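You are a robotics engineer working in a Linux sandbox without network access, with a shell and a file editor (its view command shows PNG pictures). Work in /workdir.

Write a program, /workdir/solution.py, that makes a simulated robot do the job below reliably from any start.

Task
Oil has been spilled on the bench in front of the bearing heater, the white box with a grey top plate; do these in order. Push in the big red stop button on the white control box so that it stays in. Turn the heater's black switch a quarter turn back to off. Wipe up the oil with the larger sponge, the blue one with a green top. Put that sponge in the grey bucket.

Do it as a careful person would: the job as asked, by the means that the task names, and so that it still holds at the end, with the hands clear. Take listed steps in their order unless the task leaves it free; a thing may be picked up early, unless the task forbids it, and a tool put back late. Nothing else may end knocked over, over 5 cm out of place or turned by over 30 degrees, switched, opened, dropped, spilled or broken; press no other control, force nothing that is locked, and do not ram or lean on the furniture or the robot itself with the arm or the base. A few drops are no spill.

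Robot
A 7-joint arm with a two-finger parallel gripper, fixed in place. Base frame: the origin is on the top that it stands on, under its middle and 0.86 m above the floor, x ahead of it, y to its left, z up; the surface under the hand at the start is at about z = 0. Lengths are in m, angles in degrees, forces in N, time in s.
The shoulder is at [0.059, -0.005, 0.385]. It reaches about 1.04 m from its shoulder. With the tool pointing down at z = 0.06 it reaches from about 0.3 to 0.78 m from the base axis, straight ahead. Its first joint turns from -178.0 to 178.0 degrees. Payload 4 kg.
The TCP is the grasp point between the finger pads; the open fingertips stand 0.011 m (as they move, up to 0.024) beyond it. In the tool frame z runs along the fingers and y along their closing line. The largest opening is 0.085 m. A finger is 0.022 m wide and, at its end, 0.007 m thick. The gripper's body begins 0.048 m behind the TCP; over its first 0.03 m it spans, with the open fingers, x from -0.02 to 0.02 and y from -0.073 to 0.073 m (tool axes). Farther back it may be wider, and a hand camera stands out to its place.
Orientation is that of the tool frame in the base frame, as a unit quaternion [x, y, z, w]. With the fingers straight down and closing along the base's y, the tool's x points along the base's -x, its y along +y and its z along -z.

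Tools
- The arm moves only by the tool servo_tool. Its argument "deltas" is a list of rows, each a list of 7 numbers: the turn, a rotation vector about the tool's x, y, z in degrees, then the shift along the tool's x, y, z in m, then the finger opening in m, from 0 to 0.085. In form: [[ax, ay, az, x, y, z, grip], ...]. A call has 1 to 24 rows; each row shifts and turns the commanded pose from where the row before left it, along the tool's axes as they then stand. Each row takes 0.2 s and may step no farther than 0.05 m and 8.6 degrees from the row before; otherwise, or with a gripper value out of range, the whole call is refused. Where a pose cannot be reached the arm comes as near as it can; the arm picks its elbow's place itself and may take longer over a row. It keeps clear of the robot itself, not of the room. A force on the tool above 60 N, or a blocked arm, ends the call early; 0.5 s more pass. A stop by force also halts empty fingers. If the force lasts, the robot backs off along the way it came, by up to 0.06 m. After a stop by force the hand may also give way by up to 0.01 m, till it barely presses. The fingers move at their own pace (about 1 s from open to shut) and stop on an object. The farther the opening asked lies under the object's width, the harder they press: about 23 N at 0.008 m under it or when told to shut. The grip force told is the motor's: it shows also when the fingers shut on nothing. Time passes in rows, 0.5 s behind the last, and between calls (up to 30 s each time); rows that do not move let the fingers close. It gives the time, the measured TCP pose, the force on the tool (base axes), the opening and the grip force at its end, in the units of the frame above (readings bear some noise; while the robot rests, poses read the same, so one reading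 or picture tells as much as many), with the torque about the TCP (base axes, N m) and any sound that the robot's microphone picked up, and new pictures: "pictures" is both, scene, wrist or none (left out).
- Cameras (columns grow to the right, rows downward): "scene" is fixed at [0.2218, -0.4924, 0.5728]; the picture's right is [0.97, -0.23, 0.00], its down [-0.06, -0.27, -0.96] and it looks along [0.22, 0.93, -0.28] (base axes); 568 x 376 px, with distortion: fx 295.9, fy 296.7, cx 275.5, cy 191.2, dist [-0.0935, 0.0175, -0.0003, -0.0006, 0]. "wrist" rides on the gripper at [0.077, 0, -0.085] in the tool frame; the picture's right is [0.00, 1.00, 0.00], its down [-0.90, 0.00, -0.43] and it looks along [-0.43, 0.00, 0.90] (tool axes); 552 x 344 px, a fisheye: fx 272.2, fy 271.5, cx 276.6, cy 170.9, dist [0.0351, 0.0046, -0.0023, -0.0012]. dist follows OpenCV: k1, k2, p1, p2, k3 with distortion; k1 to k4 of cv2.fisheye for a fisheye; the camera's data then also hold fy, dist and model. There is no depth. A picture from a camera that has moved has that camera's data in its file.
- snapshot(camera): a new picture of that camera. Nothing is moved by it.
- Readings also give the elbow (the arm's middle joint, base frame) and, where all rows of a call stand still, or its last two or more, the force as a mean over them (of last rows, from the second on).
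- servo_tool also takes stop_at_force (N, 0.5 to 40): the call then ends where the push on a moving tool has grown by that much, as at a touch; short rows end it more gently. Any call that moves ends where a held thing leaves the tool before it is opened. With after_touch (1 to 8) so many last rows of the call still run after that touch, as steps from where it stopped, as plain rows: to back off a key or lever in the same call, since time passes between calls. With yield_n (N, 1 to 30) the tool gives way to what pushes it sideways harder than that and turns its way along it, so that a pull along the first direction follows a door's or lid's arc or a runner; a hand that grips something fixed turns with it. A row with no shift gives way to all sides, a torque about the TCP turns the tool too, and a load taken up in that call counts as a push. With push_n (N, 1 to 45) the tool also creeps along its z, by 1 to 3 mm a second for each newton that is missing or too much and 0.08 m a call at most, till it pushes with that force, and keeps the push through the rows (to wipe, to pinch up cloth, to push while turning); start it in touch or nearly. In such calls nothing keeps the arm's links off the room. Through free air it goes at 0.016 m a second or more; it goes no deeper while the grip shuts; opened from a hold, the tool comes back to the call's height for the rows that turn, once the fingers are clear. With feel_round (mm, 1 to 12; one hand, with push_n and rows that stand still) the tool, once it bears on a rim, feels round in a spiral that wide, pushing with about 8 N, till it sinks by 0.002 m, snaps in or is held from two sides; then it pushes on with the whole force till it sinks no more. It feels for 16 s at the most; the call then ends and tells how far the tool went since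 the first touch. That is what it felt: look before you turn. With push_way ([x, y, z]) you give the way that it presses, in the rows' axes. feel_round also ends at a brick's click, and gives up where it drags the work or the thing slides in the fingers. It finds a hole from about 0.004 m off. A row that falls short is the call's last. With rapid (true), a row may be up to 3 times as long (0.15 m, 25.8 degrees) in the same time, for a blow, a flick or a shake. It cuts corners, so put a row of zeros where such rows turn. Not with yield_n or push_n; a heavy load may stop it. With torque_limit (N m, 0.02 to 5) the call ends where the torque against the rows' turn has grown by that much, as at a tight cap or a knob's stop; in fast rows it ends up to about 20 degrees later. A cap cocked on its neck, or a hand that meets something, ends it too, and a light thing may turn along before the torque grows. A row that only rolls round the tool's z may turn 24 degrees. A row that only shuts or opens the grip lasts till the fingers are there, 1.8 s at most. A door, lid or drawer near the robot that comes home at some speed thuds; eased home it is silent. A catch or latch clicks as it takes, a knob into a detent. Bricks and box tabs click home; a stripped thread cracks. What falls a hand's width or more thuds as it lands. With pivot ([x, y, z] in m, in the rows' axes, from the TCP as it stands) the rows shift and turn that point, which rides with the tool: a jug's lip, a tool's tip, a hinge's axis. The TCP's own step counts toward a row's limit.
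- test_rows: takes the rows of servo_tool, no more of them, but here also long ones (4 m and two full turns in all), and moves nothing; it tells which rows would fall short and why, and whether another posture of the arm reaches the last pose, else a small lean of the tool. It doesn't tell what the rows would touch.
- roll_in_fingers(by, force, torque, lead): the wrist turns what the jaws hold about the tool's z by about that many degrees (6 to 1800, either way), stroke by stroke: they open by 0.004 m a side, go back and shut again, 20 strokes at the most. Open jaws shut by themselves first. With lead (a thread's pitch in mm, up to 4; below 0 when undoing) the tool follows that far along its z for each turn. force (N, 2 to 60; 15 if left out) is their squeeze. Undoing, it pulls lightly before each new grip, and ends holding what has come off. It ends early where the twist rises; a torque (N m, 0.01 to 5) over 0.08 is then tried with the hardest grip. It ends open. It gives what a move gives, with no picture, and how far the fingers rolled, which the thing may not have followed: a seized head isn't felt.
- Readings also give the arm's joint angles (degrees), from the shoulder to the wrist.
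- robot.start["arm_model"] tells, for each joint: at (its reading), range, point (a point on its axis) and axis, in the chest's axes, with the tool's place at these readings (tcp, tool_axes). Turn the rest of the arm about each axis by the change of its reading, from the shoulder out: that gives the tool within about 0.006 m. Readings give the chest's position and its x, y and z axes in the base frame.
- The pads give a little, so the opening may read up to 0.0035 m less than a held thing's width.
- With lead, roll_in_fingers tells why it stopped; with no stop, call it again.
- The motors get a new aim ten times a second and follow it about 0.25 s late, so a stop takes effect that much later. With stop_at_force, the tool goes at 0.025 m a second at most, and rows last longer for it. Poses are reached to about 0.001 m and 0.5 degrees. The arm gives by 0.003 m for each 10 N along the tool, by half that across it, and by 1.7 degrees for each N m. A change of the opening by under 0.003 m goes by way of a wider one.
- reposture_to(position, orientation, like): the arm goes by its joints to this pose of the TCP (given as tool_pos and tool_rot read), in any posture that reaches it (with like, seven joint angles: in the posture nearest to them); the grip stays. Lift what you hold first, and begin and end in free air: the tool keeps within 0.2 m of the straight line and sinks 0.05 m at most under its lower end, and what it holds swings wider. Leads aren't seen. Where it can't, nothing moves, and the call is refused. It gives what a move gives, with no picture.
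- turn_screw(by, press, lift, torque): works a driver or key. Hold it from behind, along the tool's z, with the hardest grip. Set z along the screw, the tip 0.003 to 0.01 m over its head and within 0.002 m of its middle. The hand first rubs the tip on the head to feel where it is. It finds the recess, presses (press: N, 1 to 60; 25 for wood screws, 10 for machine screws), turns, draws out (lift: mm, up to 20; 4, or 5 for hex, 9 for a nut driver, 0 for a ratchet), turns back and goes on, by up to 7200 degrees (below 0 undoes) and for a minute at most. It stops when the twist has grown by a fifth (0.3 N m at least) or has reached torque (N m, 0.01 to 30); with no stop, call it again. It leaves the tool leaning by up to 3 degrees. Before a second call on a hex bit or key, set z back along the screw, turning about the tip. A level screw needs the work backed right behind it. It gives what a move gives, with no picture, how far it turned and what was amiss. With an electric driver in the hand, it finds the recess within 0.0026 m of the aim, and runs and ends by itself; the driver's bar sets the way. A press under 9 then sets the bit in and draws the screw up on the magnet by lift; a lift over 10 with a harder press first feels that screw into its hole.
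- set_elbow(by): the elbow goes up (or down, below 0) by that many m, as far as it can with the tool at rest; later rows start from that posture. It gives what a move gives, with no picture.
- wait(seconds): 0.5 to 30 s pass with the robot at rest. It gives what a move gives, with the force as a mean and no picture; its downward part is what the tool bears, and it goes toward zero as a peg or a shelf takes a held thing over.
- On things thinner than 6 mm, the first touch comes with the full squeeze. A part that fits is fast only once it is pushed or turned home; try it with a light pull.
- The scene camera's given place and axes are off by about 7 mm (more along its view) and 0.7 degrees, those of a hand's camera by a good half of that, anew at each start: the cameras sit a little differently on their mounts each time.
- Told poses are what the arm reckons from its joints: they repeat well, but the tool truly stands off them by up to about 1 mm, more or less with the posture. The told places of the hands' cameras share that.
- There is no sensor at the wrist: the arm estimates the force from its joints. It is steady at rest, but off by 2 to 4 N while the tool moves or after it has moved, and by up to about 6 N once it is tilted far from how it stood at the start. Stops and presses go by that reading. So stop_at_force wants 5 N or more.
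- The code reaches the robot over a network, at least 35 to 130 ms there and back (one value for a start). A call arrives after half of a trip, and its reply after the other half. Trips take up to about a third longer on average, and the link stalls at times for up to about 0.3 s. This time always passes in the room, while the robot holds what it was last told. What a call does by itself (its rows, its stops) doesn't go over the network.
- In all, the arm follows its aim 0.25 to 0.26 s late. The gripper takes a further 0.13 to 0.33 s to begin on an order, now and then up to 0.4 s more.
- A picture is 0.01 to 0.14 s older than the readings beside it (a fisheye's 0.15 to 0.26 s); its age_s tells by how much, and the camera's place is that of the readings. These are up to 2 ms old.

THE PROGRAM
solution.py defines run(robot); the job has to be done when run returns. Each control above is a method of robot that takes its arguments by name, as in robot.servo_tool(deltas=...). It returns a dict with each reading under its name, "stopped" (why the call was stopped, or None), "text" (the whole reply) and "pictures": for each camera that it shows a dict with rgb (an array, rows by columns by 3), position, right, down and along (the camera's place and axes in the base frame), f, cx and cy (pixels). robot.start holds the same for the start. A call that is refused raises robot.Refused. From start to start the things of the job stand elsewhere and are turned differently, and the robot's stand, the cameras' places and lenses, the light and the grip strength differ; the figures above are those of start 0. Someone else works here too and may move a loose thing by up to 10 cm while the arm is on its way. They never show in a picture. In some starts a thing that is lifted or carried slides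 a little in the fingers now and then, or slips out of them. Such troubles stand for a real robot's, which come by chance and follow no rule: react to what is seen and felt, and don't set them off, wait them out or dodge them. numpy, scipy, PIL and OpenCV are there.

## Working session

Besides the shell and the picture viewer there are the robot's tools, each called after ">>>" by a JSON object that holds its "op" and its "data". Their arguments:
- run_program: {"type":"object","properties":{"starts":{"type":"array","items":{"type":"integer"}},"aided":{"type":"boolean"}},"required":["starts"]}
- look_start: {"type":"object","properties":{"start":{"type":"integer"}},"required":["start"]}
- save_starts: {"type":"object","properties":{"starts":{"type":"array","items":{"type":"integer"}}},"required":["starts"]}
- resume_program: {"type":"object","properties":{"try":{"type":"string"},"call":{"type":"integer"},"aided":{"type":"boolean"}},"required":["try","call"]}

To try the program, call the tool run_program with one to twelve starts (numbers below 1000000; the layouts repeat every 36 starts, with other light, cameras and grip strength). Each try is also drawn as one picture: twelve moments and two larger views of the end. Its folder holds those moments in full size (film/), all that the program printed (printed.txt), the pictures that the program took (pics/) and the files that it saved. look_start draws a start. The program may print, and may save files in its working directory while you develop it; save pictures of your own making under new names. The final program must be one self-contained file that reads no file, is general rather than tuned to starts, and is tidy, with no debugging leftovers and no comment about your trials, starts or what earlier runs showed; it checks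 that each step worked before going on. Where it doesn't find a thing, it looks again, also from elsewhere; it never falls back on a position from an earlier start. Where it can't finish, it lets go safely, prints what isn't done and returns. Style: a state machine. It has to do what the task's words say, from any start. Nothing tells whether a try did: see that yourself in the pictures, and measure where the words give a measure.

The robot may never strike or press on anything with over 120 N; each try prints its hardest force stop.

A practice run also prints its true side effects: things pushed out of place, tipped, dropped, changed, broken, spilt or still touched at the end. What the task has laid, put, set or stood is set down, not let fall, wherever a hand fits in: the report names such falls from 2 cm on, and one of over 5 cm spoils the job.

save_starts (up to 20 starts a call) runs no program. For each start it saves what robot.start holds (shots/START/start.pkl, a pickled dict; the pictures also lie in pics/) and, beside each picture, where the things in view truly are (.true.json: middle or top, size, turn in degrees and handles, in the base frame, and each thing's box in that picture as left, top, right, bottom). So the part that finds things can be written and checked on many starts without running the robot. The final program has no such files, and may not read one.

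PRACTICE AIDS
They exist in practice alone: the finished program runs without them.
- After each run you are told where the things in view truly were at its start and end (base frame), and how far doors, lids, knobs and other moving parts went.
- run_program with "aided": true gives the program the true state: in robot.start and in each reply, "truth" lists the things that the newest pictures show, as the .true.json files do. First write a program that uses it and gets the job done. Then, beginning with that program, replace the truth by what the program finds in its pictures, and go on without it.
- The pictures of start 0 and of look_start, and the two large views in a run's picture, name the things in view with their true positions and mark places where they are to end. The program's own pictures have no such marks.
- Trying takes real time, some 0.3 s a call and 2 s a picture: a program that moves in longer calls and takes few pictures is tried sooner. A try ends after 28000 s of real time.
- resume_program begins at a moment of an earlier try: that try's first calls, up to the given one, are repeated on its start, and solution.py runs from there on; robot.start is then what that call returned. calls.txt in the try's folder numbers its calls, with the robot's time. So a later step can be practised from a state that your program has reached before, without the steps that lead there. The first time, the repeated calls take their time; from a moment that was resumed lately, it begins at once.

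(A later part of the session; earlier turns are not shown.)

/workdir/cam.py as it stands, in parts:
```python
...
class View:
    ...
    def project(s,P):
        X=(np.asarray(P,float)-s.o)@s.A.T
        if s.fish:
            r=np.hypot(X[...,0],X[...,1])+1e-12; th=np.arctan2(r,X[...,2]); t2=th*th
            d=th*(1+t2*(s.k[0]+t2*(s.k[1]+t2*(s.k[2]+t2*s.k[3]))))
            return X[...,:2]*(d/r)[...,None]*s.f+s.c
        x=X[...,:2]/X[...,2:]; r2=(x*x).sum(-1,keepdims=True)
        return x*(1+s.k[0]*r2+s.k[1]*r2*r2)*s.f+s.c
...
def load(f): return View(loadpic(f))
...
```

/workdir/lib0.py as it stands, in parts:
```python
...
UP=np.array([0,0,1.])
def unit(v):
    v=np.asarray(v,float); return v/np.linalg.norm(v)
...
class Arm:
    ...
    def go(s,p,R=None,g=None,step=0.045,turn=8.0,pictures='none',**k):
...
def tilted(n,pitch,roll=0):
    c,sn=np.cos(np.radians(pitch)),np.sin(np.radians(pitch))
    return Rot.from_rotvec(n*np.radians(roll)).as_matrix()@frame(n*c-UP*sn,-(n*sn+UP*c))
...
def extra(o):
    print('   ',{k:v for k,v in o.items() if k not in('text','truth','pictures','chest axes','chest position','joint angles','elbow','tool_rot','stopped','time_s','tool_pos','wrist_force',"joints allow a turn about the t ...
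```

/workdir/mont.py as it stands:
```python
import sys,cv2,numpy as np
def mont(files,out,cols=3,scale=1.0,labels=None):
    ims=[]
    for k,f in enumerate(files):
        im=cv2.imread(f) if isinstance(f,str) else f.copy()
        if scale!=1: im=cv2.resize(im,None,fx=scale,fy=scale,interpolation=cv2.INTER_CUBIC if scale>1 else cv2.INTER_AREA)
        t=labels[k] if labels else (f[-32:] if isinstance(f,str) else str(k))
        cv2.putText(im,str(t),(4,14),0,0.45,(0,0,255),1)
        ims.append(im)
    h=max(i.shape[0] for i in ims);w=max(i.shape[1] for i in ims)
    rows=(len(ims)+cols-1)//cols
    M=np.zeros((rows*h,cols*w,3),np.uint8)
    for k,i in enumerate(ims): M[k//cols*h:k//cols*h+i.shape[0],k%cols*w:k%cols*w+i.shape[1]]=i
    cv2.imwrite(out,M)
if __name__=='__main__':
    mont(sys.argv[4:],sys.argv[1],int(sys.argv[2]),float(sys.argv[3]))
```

View /workdir/v/a.png

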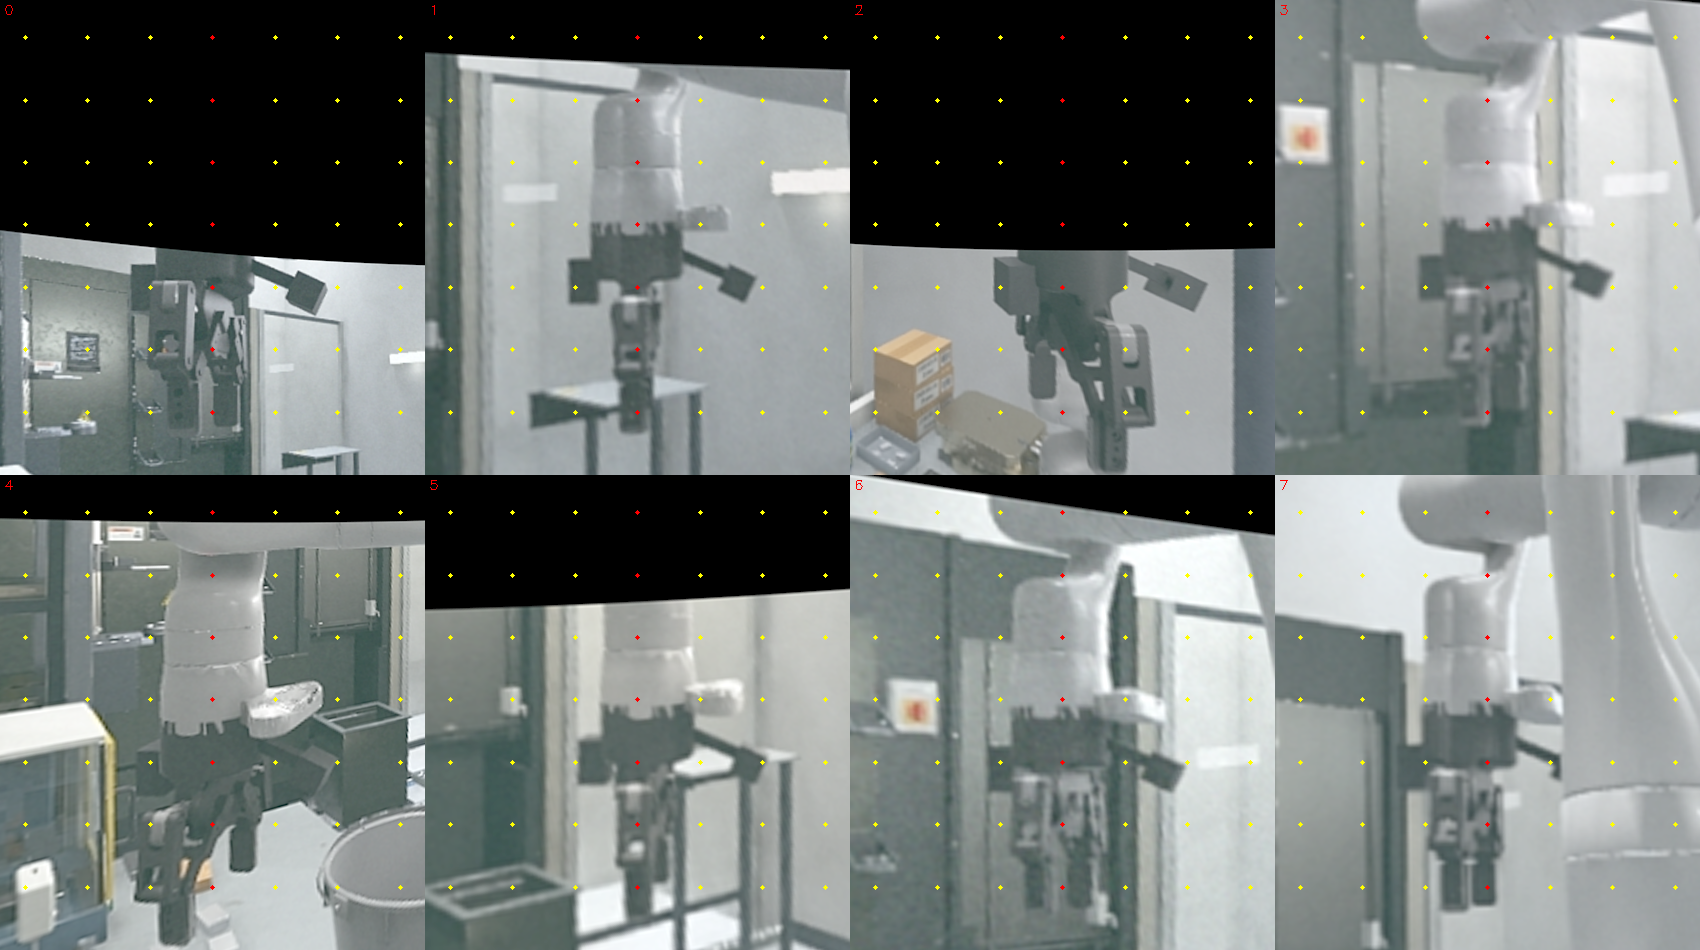

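```bash
cd /workdir; cat lib0.py kin.py > solution.py; cat >> solution.py <<'E'
def run(robot):
    np.set_printoptions(precision=4,suppress=True,linewidth=200)
    a=Arm(robot)
    n=unit([1,-1,0]); t=unit([1,1,0])
    sp=np.array([0.5245,0.12,0]); L=unit([0.052,-0.073,0]); oil=np.array([0.676,0.267,0])
    a.go(a.cp+0.12*UP-0.03*n,g=0.085)
    R=tilted(L,90)
    a.go(sp+0.15*UP,R,pictures='wrist')
    a.go(sp+0.07*UP,R,pictures='wrist')
    a.go(sp+0.027*UP,R,pictures='wrist',stop_at_force=8)
    extra(a.go(a.cp,R,g=0.0,pictures='both'))
    extra(a.go(sp+0.1*UP,R,pictures='wrist'))
    R=tilted(n,90)
    def look():
        a.go(a.cp+0.04*UP)
        extra(a.go(oil+0.06*n+0.2*UP,R,pictures='wrist'))
    look()
    for k,(dn,f) in enumerate(((0.03,5),(-0.03,10),(0,10))):
        s=oil+dn*n-0.075*t
        a.go(s+0.045*UP,R)
        extra(a.go(s+0.015*UP,R,stop_at_force=6))
        extra(a.go(a.cp,R,push_n=f,pictures='wrist'))
        a.cp=a.p
        extra(a.go(a.cp+0.15*t,R,step=0.01,push_n=f,pictures='both'))
        a.cp=a.p
        look()
E
```

```text
(no output)
```

>>> {"op": "resume_program", "data": {"try": "006_start1", "call": 49, "aided": true}}

```text
start 1: the program ran to its end; ended at 114 s after 26 calls; force stops 0; side effects: sponge is still touched; picture: runs/007_start1/film.png
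truly, at the start (base frame, m): cell stop button middle [0.671, -0.049, 0.075], slid to 0.0 (shut 0.0, open 0.006); heater switch middle [0.708, 0.129, 0.045], turned to 90.0 degrees (shut 0.0, open 90.0); cleaning sponge middle [0.525, 0.12, 0.016]; bucket middle [0.36, 0.383, 0.133], turned -59.0 degrees
truly, at the end (base frame, m): cell stop button middle [0.675, -0.053, 0.075], slid to 0.006 (shut 0.0, open 0.006); heater switch middle [0.708, 0.129, 0.045], turned to -0.0 degrees (shut 0.0, open 90.0); cleaning sponge middle [0.723, 0.233, 0.156]; bucket middle [0.36, 0.383, 0.133], turned -59.0 degrees; ball bearing middle [0.831, 0.088, 0.1], turned -45.0 degrees; gauge lifting handle middle [0.917, 0.313, 0.113], slid to -0.0 (shut 0.0, open 0.042); aluminium blank middle [0.742, 0.46, 0.01], turned -130.0 degrees; aluminium blank middle [0.834, 0.438, 0.011], turned -132.0 degrees; aluminium blank middle [0.806, 0.537, 0.01], turned -141.0 degrees; reset button middle [0.634, -0.118, 0.075], slid to -0.0 (shut 0.0, open 0.004); oiling sponge middle [0.412, -0.027, 0.015]; marker start button middle [0.998, 0.529, 0.04], slid to -0.0 (shut 0.0, open 0.004)
truly, parts that move: cell stop button slides from 0 (shut) to 6 (open) mm: 0 at the start, 0 to 6 on the way, 6 at the end; heater switch turns from 0 (shut) to 90 (open) degrees: 90 at the start, -0 to 90 on the way, -0 at the end; reset button slides from 0 (shut) to 4 (open) mm: -0 at the start, -0 to -0 on the way, -0 at the end; gauge lifting handle slides from 0 (shut) to 42 (open) mm: -0 at the start, -0 to -0 on the way, -0 at the end; bucket handle turns from 93 (shut) to -93 (open) degrees: 93 at the start, 93 to 93 on the way, 93 at the end; bench scale tare button slides from 0 (shut)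 to 2 (open) mm: -0 at the start, -0 to -0 on the way, -0 at the end; marker start button slides from 0 (shut) to 4 (open) mm: -0 at the start, -0 to -0 on the way, -0 at the end
92.  -2.   2.   2.  87. 108.] t 100.5 None
    {'moment': [-0.12, 0.01, -0.01], 'grip_width': 0.0048, 'grasp_force': 21.5, 'out of reach, approached as far as the arm can': 'row 15 (row 15: joint 4 at its end (1 is at the shoulder); short by 0.002 m and 0.0 degrees)'} [('cell stop button', 0.006), ('heater switch', -0.0)]
go [0.708  0.3391 0.0865] err [ 0.003   0.0019 -0.0051] 0.41 F [-0.5, -1.0, -1.1] j [ 27.  89.  -2.   1.   2.  90. 108.] t 102.0 None
go [0.7184 0.2246 0.2   ] err [ 0.0033  0.0008 -0.0047] 0.51 F [-0.2, -0.4, 0.4] j [ 18.  67.  -0.  31.  -0.  82. 116.] t 103.8 None
    {'moment': [0.14, -0.25, -0.19], 'grip_width': 0.0056, 'grasp_force': 22.5} [('cell stop button', 0.006), ('heater switch', -0.0)]
go [0.623 0.214 0.045] err [ 0.0036  0.0016 -0.0006] 0.49 F [0.2, -1.5, 4.5] j [ 20.  64.  -2.  70.   2.  46. 114.] t 105.5 None
go [0.623 0.214 0.015] err [0.0051 0.0029 0.0291] 0.66 F [-0.7, -1.4, 3.6] j [ 20.  64.  -2.  69.   2.  46. 114.] t 106.7 stopped in row 1: the force on the tool changed by as much as was asked; the commanded pose now lies on the row's line, as far along as the tool got
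    {'moment': [0.41, -0.13, -0.06], 'grip_width': 0.0056, 'grasp_force': 21.4, 'stopped in row 1': "the force on the tool changed by as much as was asked; the commanded pose now lies on the row's line, as far along as the tool got"} [('cell stop button', 0.006), ('heater switch', -0.0)]
go [0.6281 0.2169 0.0441] err [ 0.0004  0.0005 -0.001 ] 0.34 F [-0.9, -0.9, 5.3] j [ 20.  64.  -2.  69.   2.  47. 113.] t 107.5 None
    {'moment': [0.29, -0.18, -0.07], 'grip_width': 0.0056, 'grasp_force': 22.8} [('cell stop button', 0.006), ('heater switch', -0.0)]
go [0.7346 0.3235 0.0431] err [-0.0079 -0.0111 -0.0027] 0.46 F [-4.6, -4.5, 9.0] j [ 25.  92.  -1.   1.   1.  86. 110.] t 110.9 None
    {'moment': [0.19, -0.36, -0.02], 'grip_width': 0.0056, 'grasp_force': 22.0, 'out of reach, approached as far as the arm can': 'row 14 (row 14: joint 4 at its end (1 is at the shoulder); short by 0.003 m and 0.0 degrees)'} [('cell stop button', 0.006), ('heater switch', -0.0)]
go [0.7267 0.3124 0.0804] err [-0.0006  0.0017 -0.0073] 0.27 F [-1.2, -1.0, -1.4] j [ 25.  90.  -1.   1.   1.  89. 110.] t 112.0 None
go [0.7184 0.2246 0.2   ] err [-0.0023  0.0025 -0.0079] 0.42 F [-0.4, -1.7, -1.0] j [ 19.  66.  -2.  33.   2.  81. 116.] t 114.4 None
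    {'moment': [0.23, -0.24, -0.05], 'grip_width': 0.0056, 'grasp_force': 21.9} [('cell stop button', 0.006), ('heater switch', -0.0)]
```

```bash
cd /workdir; head -24 runs/007_start1/printed.txt | sed "s/\[('cell stop button.*//" | cut -c1-190; ls runs/007_start1/pics | grep wrist.png | tr '\n' ' '; python3 mont.py v/a.png 3 1 $(ls runs/007_start1/pics/*wrist.png | tail -15)
```

```text
go [0.6562 0.1825 0.1771] err [ 0.0011 -0.001  -0.0008] 0.11 F [-1.6, 0.9, -1.6] j [41. 55. 19. 74. 20. 51. 94.] t 70.0 None
go [0.5245 0.12   0.15  ] err [ 0.0008 -0.0004  0.0006] 0.17 F [-0.7, -0.8, -0.6] j [ 14.  41.   0.  98.  -0.  40. 111.] t 71.9 None
go [0.5245 0.12   0.07  ] err [0.0004 0.0009 0.001 ] 0.14 F [-0.9, -1.1, -2.0] j [ 15.  50.   1. 100.  -1.  30. 112.] t 73.6 None
go [0.5245 0.12   0.027 ] err [ 0.0004 -0.0002  0.0013] 0.14 F [-0.6, -1.6, -0.6] j [ 14.  56.   0.  99.  -1.  25. 112.] t 76.0 None
go [0.5245 0.12   0.027 ] err [0.0023 0.0004 0.0072] 0.14 F [-0.9, -0.9, 7.5] j [ 14.  55.   0.  99.  -1.  26. 112.] t 79.2 None
    {'mean force': [-1.31, -1.07, 4.39], 'moment': [0.2, -0.13, 0.01], 'grip_width': 0.0176, 'grasp_force': 37.8} 
go [0.5245 0.12   0.1   ] err [0.     0.0007 0.    ] 0.27 F [-0.9, -1.8, -1.4] j [ 14.  47.  -0. 100.   0.  34. 111.] t 81.0 None
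    {'moment': [0.09, -0.08, -0.1], 'grip_width': 0.0172, 'grasp_force': 36.0} 
go [0.5245 0.12   0.14  ] err [0.0008 0.0001 0.0013] 0.27 F [-0.3, -0.1, -0.5] j [ 15.  42.   1.  99.  -1.  39. 112.] t 81.8 None
go [0.7184 0.2246 0.2   ] err [ 0.0009  0.0001 -0.0007] 0.55 F [-0.6, -0.3, 0.2] j [ 18.  67.  -0.  31.   0.  83. 116.] t 83.8 None
    {'moment': [0.08, -0.13, -0.05], 'grip_width': 0.0068, 'grasp_force': 26.5} 
go [0.6442 0.1928 0.045 ] err [0.002  0.     0.0041] 0.31 F [-1.2, -1.7, 5.0] j [ 17.  65.  -2.  66.   2.  49. 116.] t 85.2 None
go [0.6442 0.1928 0.015 ] err [0.0045 0.0007 0.0346] 0.89 F [-2.7, -0.5, 5.7] j [ 17.  64.  -2.  67.   2.  48. 116.] t 86.4 stopped in row 1: the force on the tool changed by as much as was 
    {'moment': [-0.06, -0.22, 0.18], 'grip_width': 0.0064, 'grasp_force': 24.2, 'stopped in row 1': "the force on the tool changed by as much as was asked; the commanded pose now lies on the
go [0.6487 0.1935 0.0496] err [0.     0.0001 0.0005] 0.38 F [-1.9, -1.6, 6.4] j [ 17.  65.  -2.  65.   2.  50. 115.] t 87.2 None
    {'moment': [0.22, -0.17, 0.15], 'grip_width': 0.0064, 'grasp_force': 24.3} 
go [0.7548 0.2997 0.0501] err [-0.0175 -0.0189  0.0012] 0.36 F [-2.6, -3.1, 4.7] j [ 22.  91.  -1.   1.   1.  88. 112.] t 90.6 None
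    {'moment': [0.22, -0.1, 0.04], 'grip_width': 0.006, 'grasp_force': 22.7, 'out of reach, approached as far as the arm can': 'row 14 (row 14: joint 4 at its end (1 is at the shoulder); sho
go [0.7373 0.2808 0.0913] err [-0.0008  0.002  -0.0042] 0.37 F [-3.0, -1.2, -0.4] j [ 23.  89.  -1.   1.   1.  90. 112.] t 91.7 None
go [0.7184 0.2246 0.2   ] err [ 0.0008  0.0023 -0.0032] 0.43 F [-0.9, 0.1, -0.4] j [ 18.  67.  -3.  31.   3.  83. 115.] t 93.1 None
    {'moment': [-0.1, -0.01, -0.11], 'grip_width': 0.006, 'grasp_force': 22.4} 
go [0.6018 0.2352 0.045 ] err [0.0024 0.0006 0.0026] 0.41 F [0.7, -3.6, 6.1] j [ 22.  62.  -2.  73.   3.  44. 109.] t 94.8 None
go [0.6018 0.2352 0.015 ] err [ 0.0042 -0.0002  0.0324] 0.8 F [-0.2, -1.9, 5.0] j [ 22.  62.  -2.  74.   3.  44. 109.] t 96.0 stopped in row 1: the force on the tool changed by as much as wa
    {'moment': [0.02, -0.3, -0.11], 'grip_width': 0.006, 'grasp_force': 23.0, 'stopped in row 1': "the force on the tool changed by as much as was asked; the commanded pose now lies on the r
061_wrist.png 064_wrist.png 065_wrist.png 066_wrist.png 068_wrist.png 069_wrist.png 071_wrist.png 075_wrist.png 076_wrist.png 078_wrist.png 082_wrist.png 083_wrist.png 085_wrist.png 089_wrist.png 090_wrist.png 092_wrist.png 
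```

View /workdir/v/a.png

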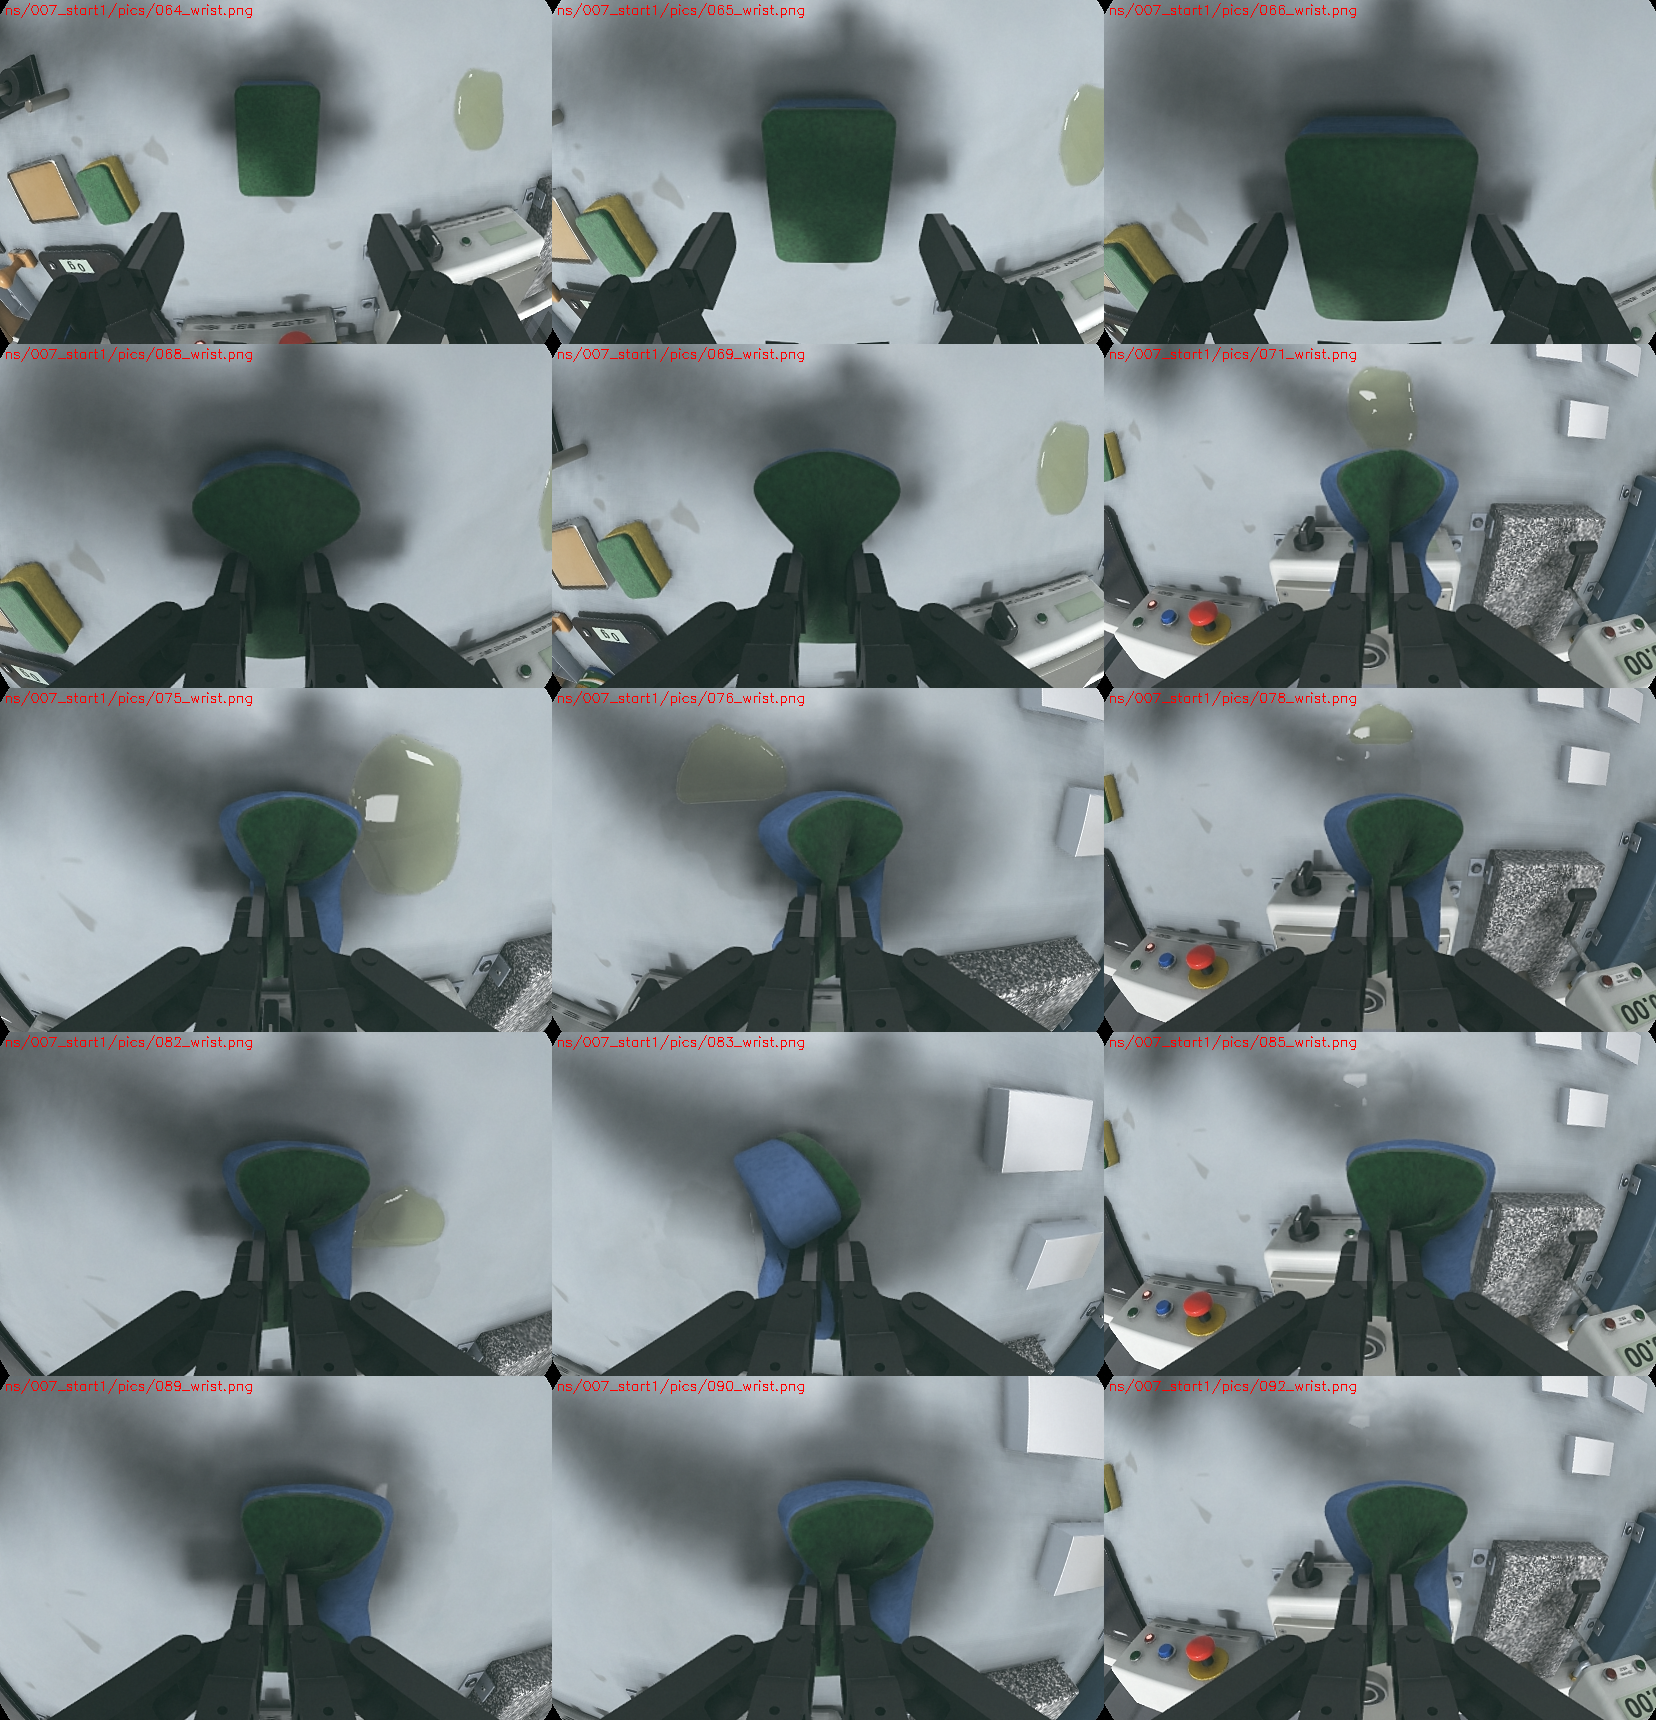

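```bash
cd /workdir; cat lib0.py kin.py > solution.py; cat >> solution.py <<'E'
def run(robot):
    np.set_printoptions(precision=4,suppress=True,linewidth=200)
    a=Arm(robot)
    n=unit([1,-1,0]); t=unit([1,1,0])
    sp=np.array([0.5245,0.12,0]); L=unit([0.052,-0.073,0]); oil=np.array([0.676,0.267,0])
    R=tilted(L,75)
    a.go(sp+0.07*UP-0.015*L,R)
    a.go(sp+0.03*UP-0.005*L,R,pictures='wrist',stop_at_force=8)
    for g in (0.055,0.05,0.045,0.04):
        extra(a.go(a.cp,R,g=g,pictures='wrist'))
    extra(a.go(sp+0.1*UP,R,pictures='wrist'))
    h=unit([1,0.6,0]); s=np.cross(UP,h)
    R=tilted(h,75)
    def look():
        a.go(a.cp+0.04*UP)
        extra(a.go(oil+0.05*h+0.2*UP,R,pictures='wrist'))
        print([t for t in a.o['truth'] if t['name']=='cleaning sponge'])
    look()
    for k,(dn,dz) in enumerate(((0.03,0.0),(-0.03,-0.003),(0,-0.006))):
        p=oil+dn*s-0.06*h
        a.go(p+0.045*UP,R)
        extra(a.go(p+(0.03+dz)*UP,R,step=0.005,pictures='wrist'))
        extra(a.go(a.cp+0.12*h,R,step=0.01,pictures='wrist'))
        look()
E
```

```text
(no output)
```

>>> {"op": "resume_program", "data": {"try": "007_start1", "call": 51, "aided": true}}

```text
start 1: the program ran to its end; ended at 111 s after 24 calls; force stops 0; side effects: sponge is still touched; picture: runs/008_start1/film.png
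truly, at the start (base frame, m): cell stop button middle [0.671, -0.049, 0.075], slid to 0.0 (shut 0.0, open 0.006); heater switch middle [0.708, 0.129, 0.045], turned to 90.0 degrees (shut 0.0, open 90.0); cleaning sponge middle [0.525, 0.12, 0.016]; bucket middle [0.36, 0.383, 0.133], turned -59.0 degrees
truly, at the end (base frame, m): cell stop button middle [0.675, -0.053, 0.075], slid to 0.006 (shut 0.0, open 0.006); heater switch middle [0.708, 0.129, 0.045], turned to -0.0 degrees (shut 0.0, open 90.0); cleaning sponge middle [0.724, 0.298, 0.179]; bucket middle [0.36, 0.383, 0.133], turned -59.0 degrees; gauge lifting handle middle [0.917, 0.313, 0.113], slid to -0.0 (shut 0.0, open 0.042); aluminium blank middle [0.742, 0.46, 0.01], turned -130.0 degrees; ball bearing middle [0.831, 0.088, 0.1], turned -45.0 degrees; aluminium blank middle [0.834, 0.438, 0.011], turned -132.0 degrees; aluminium blank middle [0.806, 0.537, 0.01], turned -141.0 degrees; reset button middle [0.634, -0.118, 0.075], slid to -0.0 (shut 0.0, open 0.004)
truly, parts that move: cell stop button slides from 0 (shut) to 6 (open) mm: 0 at the start, 0 to 6 on the way, 6 at the end; heater switch turns from 0 (shut) to 90 (open) degrees: 90 at the start, -0 to 90 on the way, -0 at the end; reset button slides from 0 (shut) to 4 (open) mm: -0 at the start, -0 to -0 on the way, -0 at the end; gauge lifting handle slides from 0 (shut) to 42 (open) mm: -0 at the start, -0 to -0 on the way, -0 at the end; bucket handle turns from 93 (shut) to -93 (open) degrees: 93 at the start, 93 to 93 on the way, 93 at the end; bench scale tare button slides from 0 (shut) to 2 (open) mm: -0 at the start, -0 to -0 on the way, -0 at the end
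top_z': 0.196}]
go [0.64   0.2104 0.045 ] err [-0.0008  0.001   0.0014] 0.4 F [0.3, -0.4, 0.3] j [  4.  62. -26.  86.  45.  26. 158.] t 96.1 None
go [0.64   0.2104 0.027 ] err [0.0006 0.0012 0.0056] 0.29 F [-3.1, -1.5, 5.5] j [  4.  64. -25.  85.  46.  25. 158.] t 97.5 None
    {'moment': [0.08, -0.35, -0.06], 'grip_width': 0.0424, 'grasp_force': 8.1} [('cell stop button', 0.006), ('heater switch', -0.0)]
go [0.7429 0.2721 0.027 ] err [-0.0001  0.0001  0.0048] 0.43 F [-3.5, -2.0, 5.4] j [  9.  77. -33.  52.  41.  45. 171.] t 100.4 None
    {'moment': [0.09, -0.23, -0.08], 'grip_width': 0.0424, 'grasp_force': 7.9} [('cell stop button', 0.006), ('heater switch', -0.0)]
go [0.7429 0.2721 0.067 ] err [-0.0013  0.0005 -0.0005] 0.59 F [-2.1, -1.7, -1.9] j [  8.  74. -34.  53.  40.  48. 171.] t 101.2 None
go [0.7189 0.2927 0.2   ] err [-0.0008  0.0022  0.001 ] 0.43 F [-1.6, -0.9, -0.6] j [ 10.  62. -37.  54.  37.  59. 170.] t 102.6 None
    {'moment': [0.1, -0.33, 0.0], 'grip_width': 0.042, 'grasp_force': 5.8} [('cell stop button', 0.006), ('heater switch', -0.0)]
[{'name': 'cleaning sponge', 'centre': [0.724, 0.299, 0.179], 'corners': [[0.744, 0.348, 0.166], [0.671, 0.303, 0.167], [0.704, 0.249, 0.167], [0.777, 0.294, 0.165]], 'top_z': 0.197}]
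go [0.6246 0.2361 0.045 ] err [-0.0011  0.0003  0.002 ] 0.3 F [-1.5, 0.3, 0.9] j [  7.  62. -26.  87.  47.  26. 153.] t 104.2 None
go [0.6246 0.2361 0.024 ] err [0.0011 0.002  0.007 ] 0.42 F [-2.1, -2.3, 7.7] j [  8.  64. -24.  87.  48.  24. 152.] t 105.8 None
    {'moment': [0.12, -0.21, -0.02], 'grip_width': 0.0428, 'grasp_force': 8.8} [('cell stop button', 0.006), ('heater switch', -0.0)]
go [0.7274 0.2979 0.024 ] err [-0.0004  0.0011  0.0056] 0.36 F [-5.0, -3.6, 6.8] j [ 11.  76. -34.  54.  43.  45. 166.] t 108.8 None
    {'moment': [0.01, -0.29, 0.0], 'grip_width': 0.0424, 'grasp_force': 8.5} [('cell stop button', 0.006), ('heater switch', -0.0)]
go [0.7274 0.2979 0.064 ] err [-0.0008  0.0011  0.0007] 0.43 F [-1.6, -0.6, 0.0] j [ 11.  73. -34.  54.  42.  47. 167.] t 109.7 None
go [0.7189 0.2927 0.2   ] err [-0.0003  0.0018  0.0009] 0.43 F [-1.9, -0.6, -1.3] j [  9.  62. -38.  54.  38.  59. 169.] t 111.0 None
    {'moment': [0.06, -0.4, 0.12], 'grip_width': 0.042, 'grasp_force': 6.1} [('cell stop button', 0.006), ('heater switch', -0.0)]
[{'name': 'cleaning sponge', 'centre': [0.724, 0.298, 0.179], 'corners': [[0.744, 0.347, 0.165], [0.671, 0.303, 0.167], [0.705, 0.249, 0.168], [0.778, 0.296, 0.191]], 'top_z': 0.197}]
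```

```bash
cd /workdir; head -24 runs/008_start1/printed.txt | sed "s/\[('cell stop button.*//" | cut -c1-200; python3 mont.py v/a.png 4 0.75 $(ls runs/008_start1/pics/*wrist.png | tail -16)
```

```text
go [0.5158 0.1322 0.07  ] err [-0.0002  0.0008  0.0002] 0.35 F [-1.6, 0.0, -1.3] j [ 36.  51.  16. 106.   5.  22.  95.] t 73.0 None
go [0.5216 0.1241 0.03  ] err [-0.0006  0.001   0.0006] 0.35 F [-0.9, -0.1, -1.2] j [ 35.  56.  16. 105.   6.  18.  94.] t 76.0 None
go [0.5216 0.1241 0.03  ] err [-0.0003  0.0006  0.0016] 0.35 F [-2.7, -0.5, 1.2] j [ 35.  56.  16. 105.   6.  18.  94.] t 77.6 None
    {'mean force': [-1.52, -0.04, 0.09], 'moment': [0.03, -0.48, 0.11], 'grip_width': 0.0564, 'grasp_force': 3.9} 
go [0.5216 0.1241 0.03  ] err [-0.0002  0.0008  0.0015] 0.38 F [-2.5, -0.3, 2.3] j [ 35.  56.  16. 105.   6.  18.  94.] t 79.3 None
    {'mean force': [-2.75, -0.45, 2.06], 'moment': [-0.03, -0.47, 0.1], 'grip_width': 0.0516, 'grasp_force': 5.1} 
go [0.5216 0.1241 0.03  ] err [0.     0.0011 0.0021] 0.38 F [-3.1, -0.6, 3.2] j [ 35.  56.  16. 105.   6.  18.  94.] t 80.5 None
    {'mean force': [-2.8, -0.36, 2.89], 'moment': [-0.04, -0.55, 0.13], 'grip_width': 0.0464, 'grasp_force': 7.0} 
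go [0.5216 0.1241 0.03  ] err [0.0002 0.0009 0.0025] 0.38 F [-2.1, -0.4, 4.5] j [ 35.  56.  16. 104.   6.  18.  94.] t 81.7 None
    {'mean force': [-2.41, -0.33, 3.66], 'moment': [0.1, -0.29, 0.1], 'grip_width': 0.0424, 'grasp_force': 7.9} 
go [0.5245 0.12   0.1   ] err [0.     0.0008 0.0013] 0.32 F [-0.8, 0.2, -1.1] j [ 34.  47.  15. 105.   8.  26.  95.] t 82.8 None
    {'moment': [-0.03, -0.17, -0.01], 'grip_width': 0.0472, 'grasp_force': 3.3} 
go [0.5245 0.12   0.14  ] err [0.     0.0006 0.0008] 0.32 F [-2.1, 0.9, -0.7] j [ 34.  42.  15. 104.   9.  31.  96.] t 83.8 None
go [0.7189 0.2927 0.2   ] err [-0.001   0.0009  0.0002] 0.21 F [-1.4, -0.7, -0.5] j [ 13.  59. -25.  55.  24.  55. 175.] t 86.6 None
    {'moment': [0.01, -0.13, 0.17], 'grip_width': 0.042, 'grasp_force': 5.5} 
[{'name': 'cleaning sponge', 'centre': [0.723, 0.297, 0.178], 'corners': [[0.744, 0.347, 0.166], [0.67, 0.302, 0.166], [0.704, 0.248, 0.167], [0.777, 0.293, 0.165]], 'top_z': 0.196}]
go [0.6091 0.2619 0.045 ] err [-0.0014  0.0004  0.0013] 0.32 F [-1.7, 0.1, -0.2] j [ 13.  60. -20.  89.  41.  22. 153.] t 88.3 None
go [0.6091 0.2619 0.03  ] err [-0.0004  0.0012  0.0038] 0.34 F [-2.3, -1.3, 4.0] j [ 13.  62. -19.  88.  42.  21. 152.] t 89.5 None
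    {'moment': [0.06, -0.24, 0.04], 'grip_width': 0.0424, 'grasp_force': 7.6} 
go [0.712  0.3236 0.03  ] err [-0.0013  0.0007  0.0033] 0.2 F [-3.2, -1.9, 3.2] j [ 15.  74. -29.  56.  38.  42. 165.] t 92.5 None
    {'moment': [-0.02, -0.32, 0.0], 'grip_width': 0.0424, 'grasp_force': 7.5} 
go [0.712  0.3236 0.07  ] err [-0.0019  0.0009 -0.0009] 0.22 F [-2.1, -0.3, -0.4] j [ 14.  71. -30.  56.  37.  45. 165.] t 93.3 None
go [0.7189 0.2927 0.2   ] err [-0.0004  0.0007  0.0003] 0.51 F [0.6, -1.5, -0.5] j [ 10.  61. -34.  54.  34.  58. 171.] t 94.5 None
    {'moment': [0.18, -0.01, 0.07], 'grip_width': 0.042, 'grasp_force': 5.7} 
```

View /workdir/v/a.png

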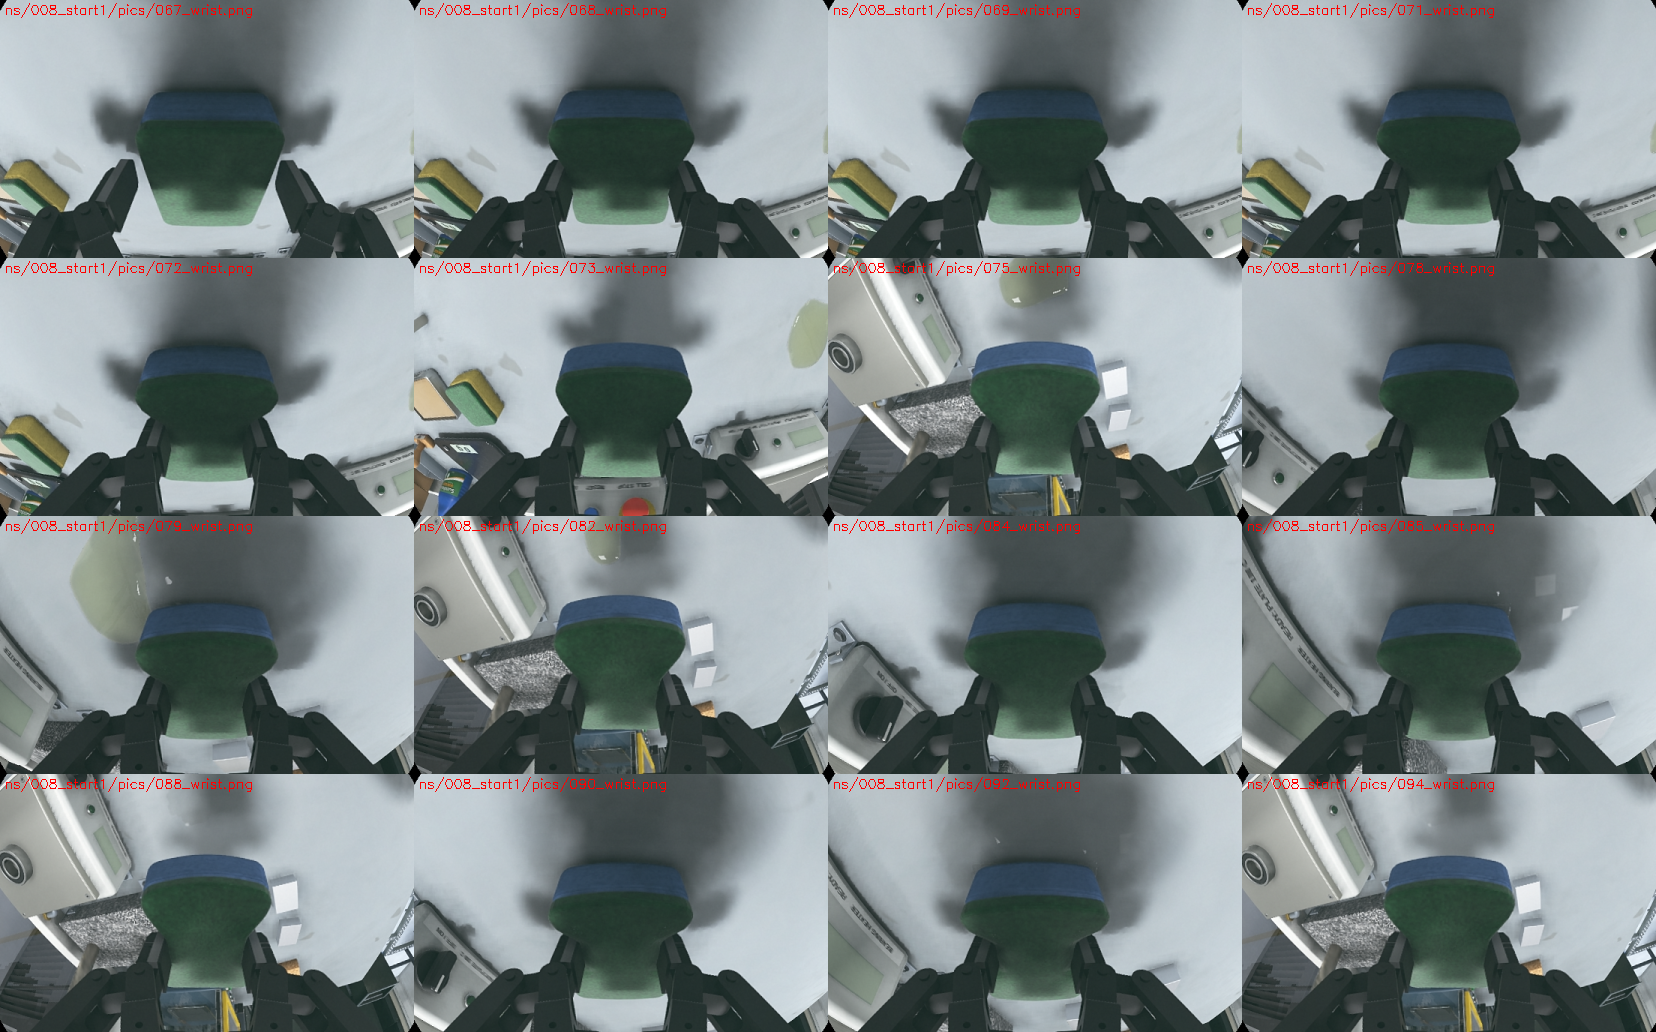

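```bash
cd /workdir; cat > t5.py <<'E'
from cam import *; from lib0 import *; from mont import mont
import pickle,json
n=unit([1,-1,0]); t=unit([1,1,0])
def truth(i):
    T={}
    for c in('scene','wrist'):
        for x in json.load(open(f'shots/{i}/pics/000_{c}.true.json'))['things']: T[x['name']]=x
    return T
def box(n0,n1,t0,t1,z1,z0=0):
    c=[[n0,t0],[n1,t0],[n1,t1],[n0,t1]]
    E=[]
    for k in range(4):
        a,b=c[k],c[(k+1)%4]
        E+=[(a+[z1],b+[z1]),(a+[z0],a+[z1]),(a+[z0],b+[z0])]
    return E
B=box(0,0.165,-0.035,0.135,0.085)+box(0.125,0.2,-0.30,-0.11,0.125)+box(-0.02,0.16,0.16,0.3,0.05)+box(0.0,0.16,0.19,0.27,0.33,0.12)+box(0.12,0.22,-0.4,0.05,0.5,0.45)
def draw(v,piv,S=1.5):
    im=cv2.resize(v.rgb[...,::-1],None,fx=S,fy=S,interpolation=cv2.INTER_CUBIC)
    for a,b in B:
        P=np.linspace(a,b,12)@np.array([n,t,UP])+piv*[1,1,0]
        if ((P-v.o)@v.A[2]).min()<0.05: continue
        cv2.polylines(im,[((v.project(P)+.5)*S).astype(np.int32)],False,(0,0,255),1)
    return im
if __name__=='__main__':
    ims=[]
    for i in (22,29,13): ims.append(draw(load(f'shots/{i}/pics/000_scene.png'),np.array(truth(i)['heater switch']['pivot'])))
    ims.append(draw(load('runs/005_start1/pics/003_wrist.png'),np.array([0.7157,0.1217,0])))
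    mont(ims,'v/a.png',2)
    for i in range(36):
        T=truth(i); p=np.array(T['heater switch']['pivot']); s=np.array(T['cleaning sponge']['centre'])-p; b=np.array(T['bucket']['centre'])-p
        c=np.array(T['cleaning sponge']['corners']); e=max((c[1]-c[0])[:2],(c[2]-c[1])[:2],key=np.linalg.norm)
        print(i,'kt %.2f sp %.3f %.3f ang %4.0f  bk %.3f %.3f'%(p@t,s@n,s@t,np.degrees(np.arctan2(e@t[:2],e@n[:2]))%180,b@n,b@t),end=' | ' if i%2==0 else '\n')
E
python3 t5.py
```

```text
0 kt 0.59 sp -0.005 -0.145 ang   51  bk -0.398 -0.169 | 1 kt 0.59 sp -0.134 -0.136 ang  170  bk -0.436 -0.067
2 kt 0.64 sp -0.091 -0.225 ang   39  bk -0.416 -0.179 | 3 kt 0.64 sp -0.303 0.018 ang  128  bk -0.453 -0.208
4 kt 0.64 sp -0.175 -0.117 ang   78  bk -0.437 -0.041 | 5 kt 0.59 sp -0.038 -0.212 ang  107  bk -0.378 -0.107
6 kt 0.54 sp -0.033 -0.164 ang   12  bk -0.387 -0.151 | 7 kt 0.54 sp -0.049 -0.195 ang    6  bk -0.414 -0.118
8 kt 0.59 sp -0.173 -0.115 ang  135  bk -0.429 -0.117 | 9 kt 0.59 sp -0.105 -0.131 ang  152  bk -0.378 -0.013
10 kt 0.59 sp 0.032 -0.166 ang   98  bk -0.390 -0.059 | 11 kt 0.59 sp -0.125 -0.228 ang   38  bk -0.398 -0.083
12 kt 0.64 sp -0.118 -0.203 ang    8  bk -0.376 -0.024 | 13 kt 0.54 sp -0.205 -0.192 ang  111  bk -0.442 -0.163
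14 kt 0.64 sp -0.252 0.014 ang  128  bk -0.438 -0.239 | 15 kt 0.69 sp -0.100 -0.028 ang  172  bk -0.347 0.012
16 kt 0.59 sp -0.050 -0.190 ang   24  bk -0.419 -0.180 | 17 kt 0.64 sp -0.055 -0.133 ang  162  bk -0.418 -0.080
18 kt 0.64 sp -0.069 -0.168 ang  101  bk -0.410 -0.168 | 19 kt 0.59 sp 0.028 -0.168 ang   58  bk -0.435 -0.005
20 kt 0.59 sp -0.070 -0.071 ang   46  bk -0.361 -0.156 | 21 kt 0.59 sp 0.010 -0.191 ang  103  bk -0.377 -0.129
22 kt 0.64 sp -0.045 -0.090 ang   89  bk -0.397 -0.092 | 23 kt 0.59 sp -0.047 -0.045 ang   69  bk -0.396 -0.072
24 kt 0.59 sp -0.088 -0.074 ang  177  bk -0.436 -0.033 | 25 kt 0.64 sp -0.137 -0.052 ang  174  bk -0.385 -0.138
26 kt 0.59 sp -0.148 -0.086 ang   46  bk -0.392 -0.040 | 27 kt 0.64 sp -0.137 -0.195 ang  150  bk -0.422 -0.084
28 kt 0.59 sp -0.119 -0.158 ang  123  bk -0.378 -0.114 | 29 kt 0.64 sp -0.078 -0.045 ang   49  bk -0.399 -0.143
30 kt 0.54 sp -0.114 -0.139 ang   33  bk -0.408 -0.084 | 31 kt 0.59 sp 0.032 -0.162 ang  179  bk -0.391 -0.056
32 kt 0.59 sp 0.044 -0.157 ang  167  bk -0.434 -0.096 | 33 kt 0.59 sp 0.047 -0.091 ang   39  bk -0.425 -0.122
34 kt 0.59 sp 0.013 -0.197 ang  103  bk -0.391 -0.100 | 35 kt 0.64 sp -0.051 -0.137 ang  132  bk -0.380 -0.069
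```

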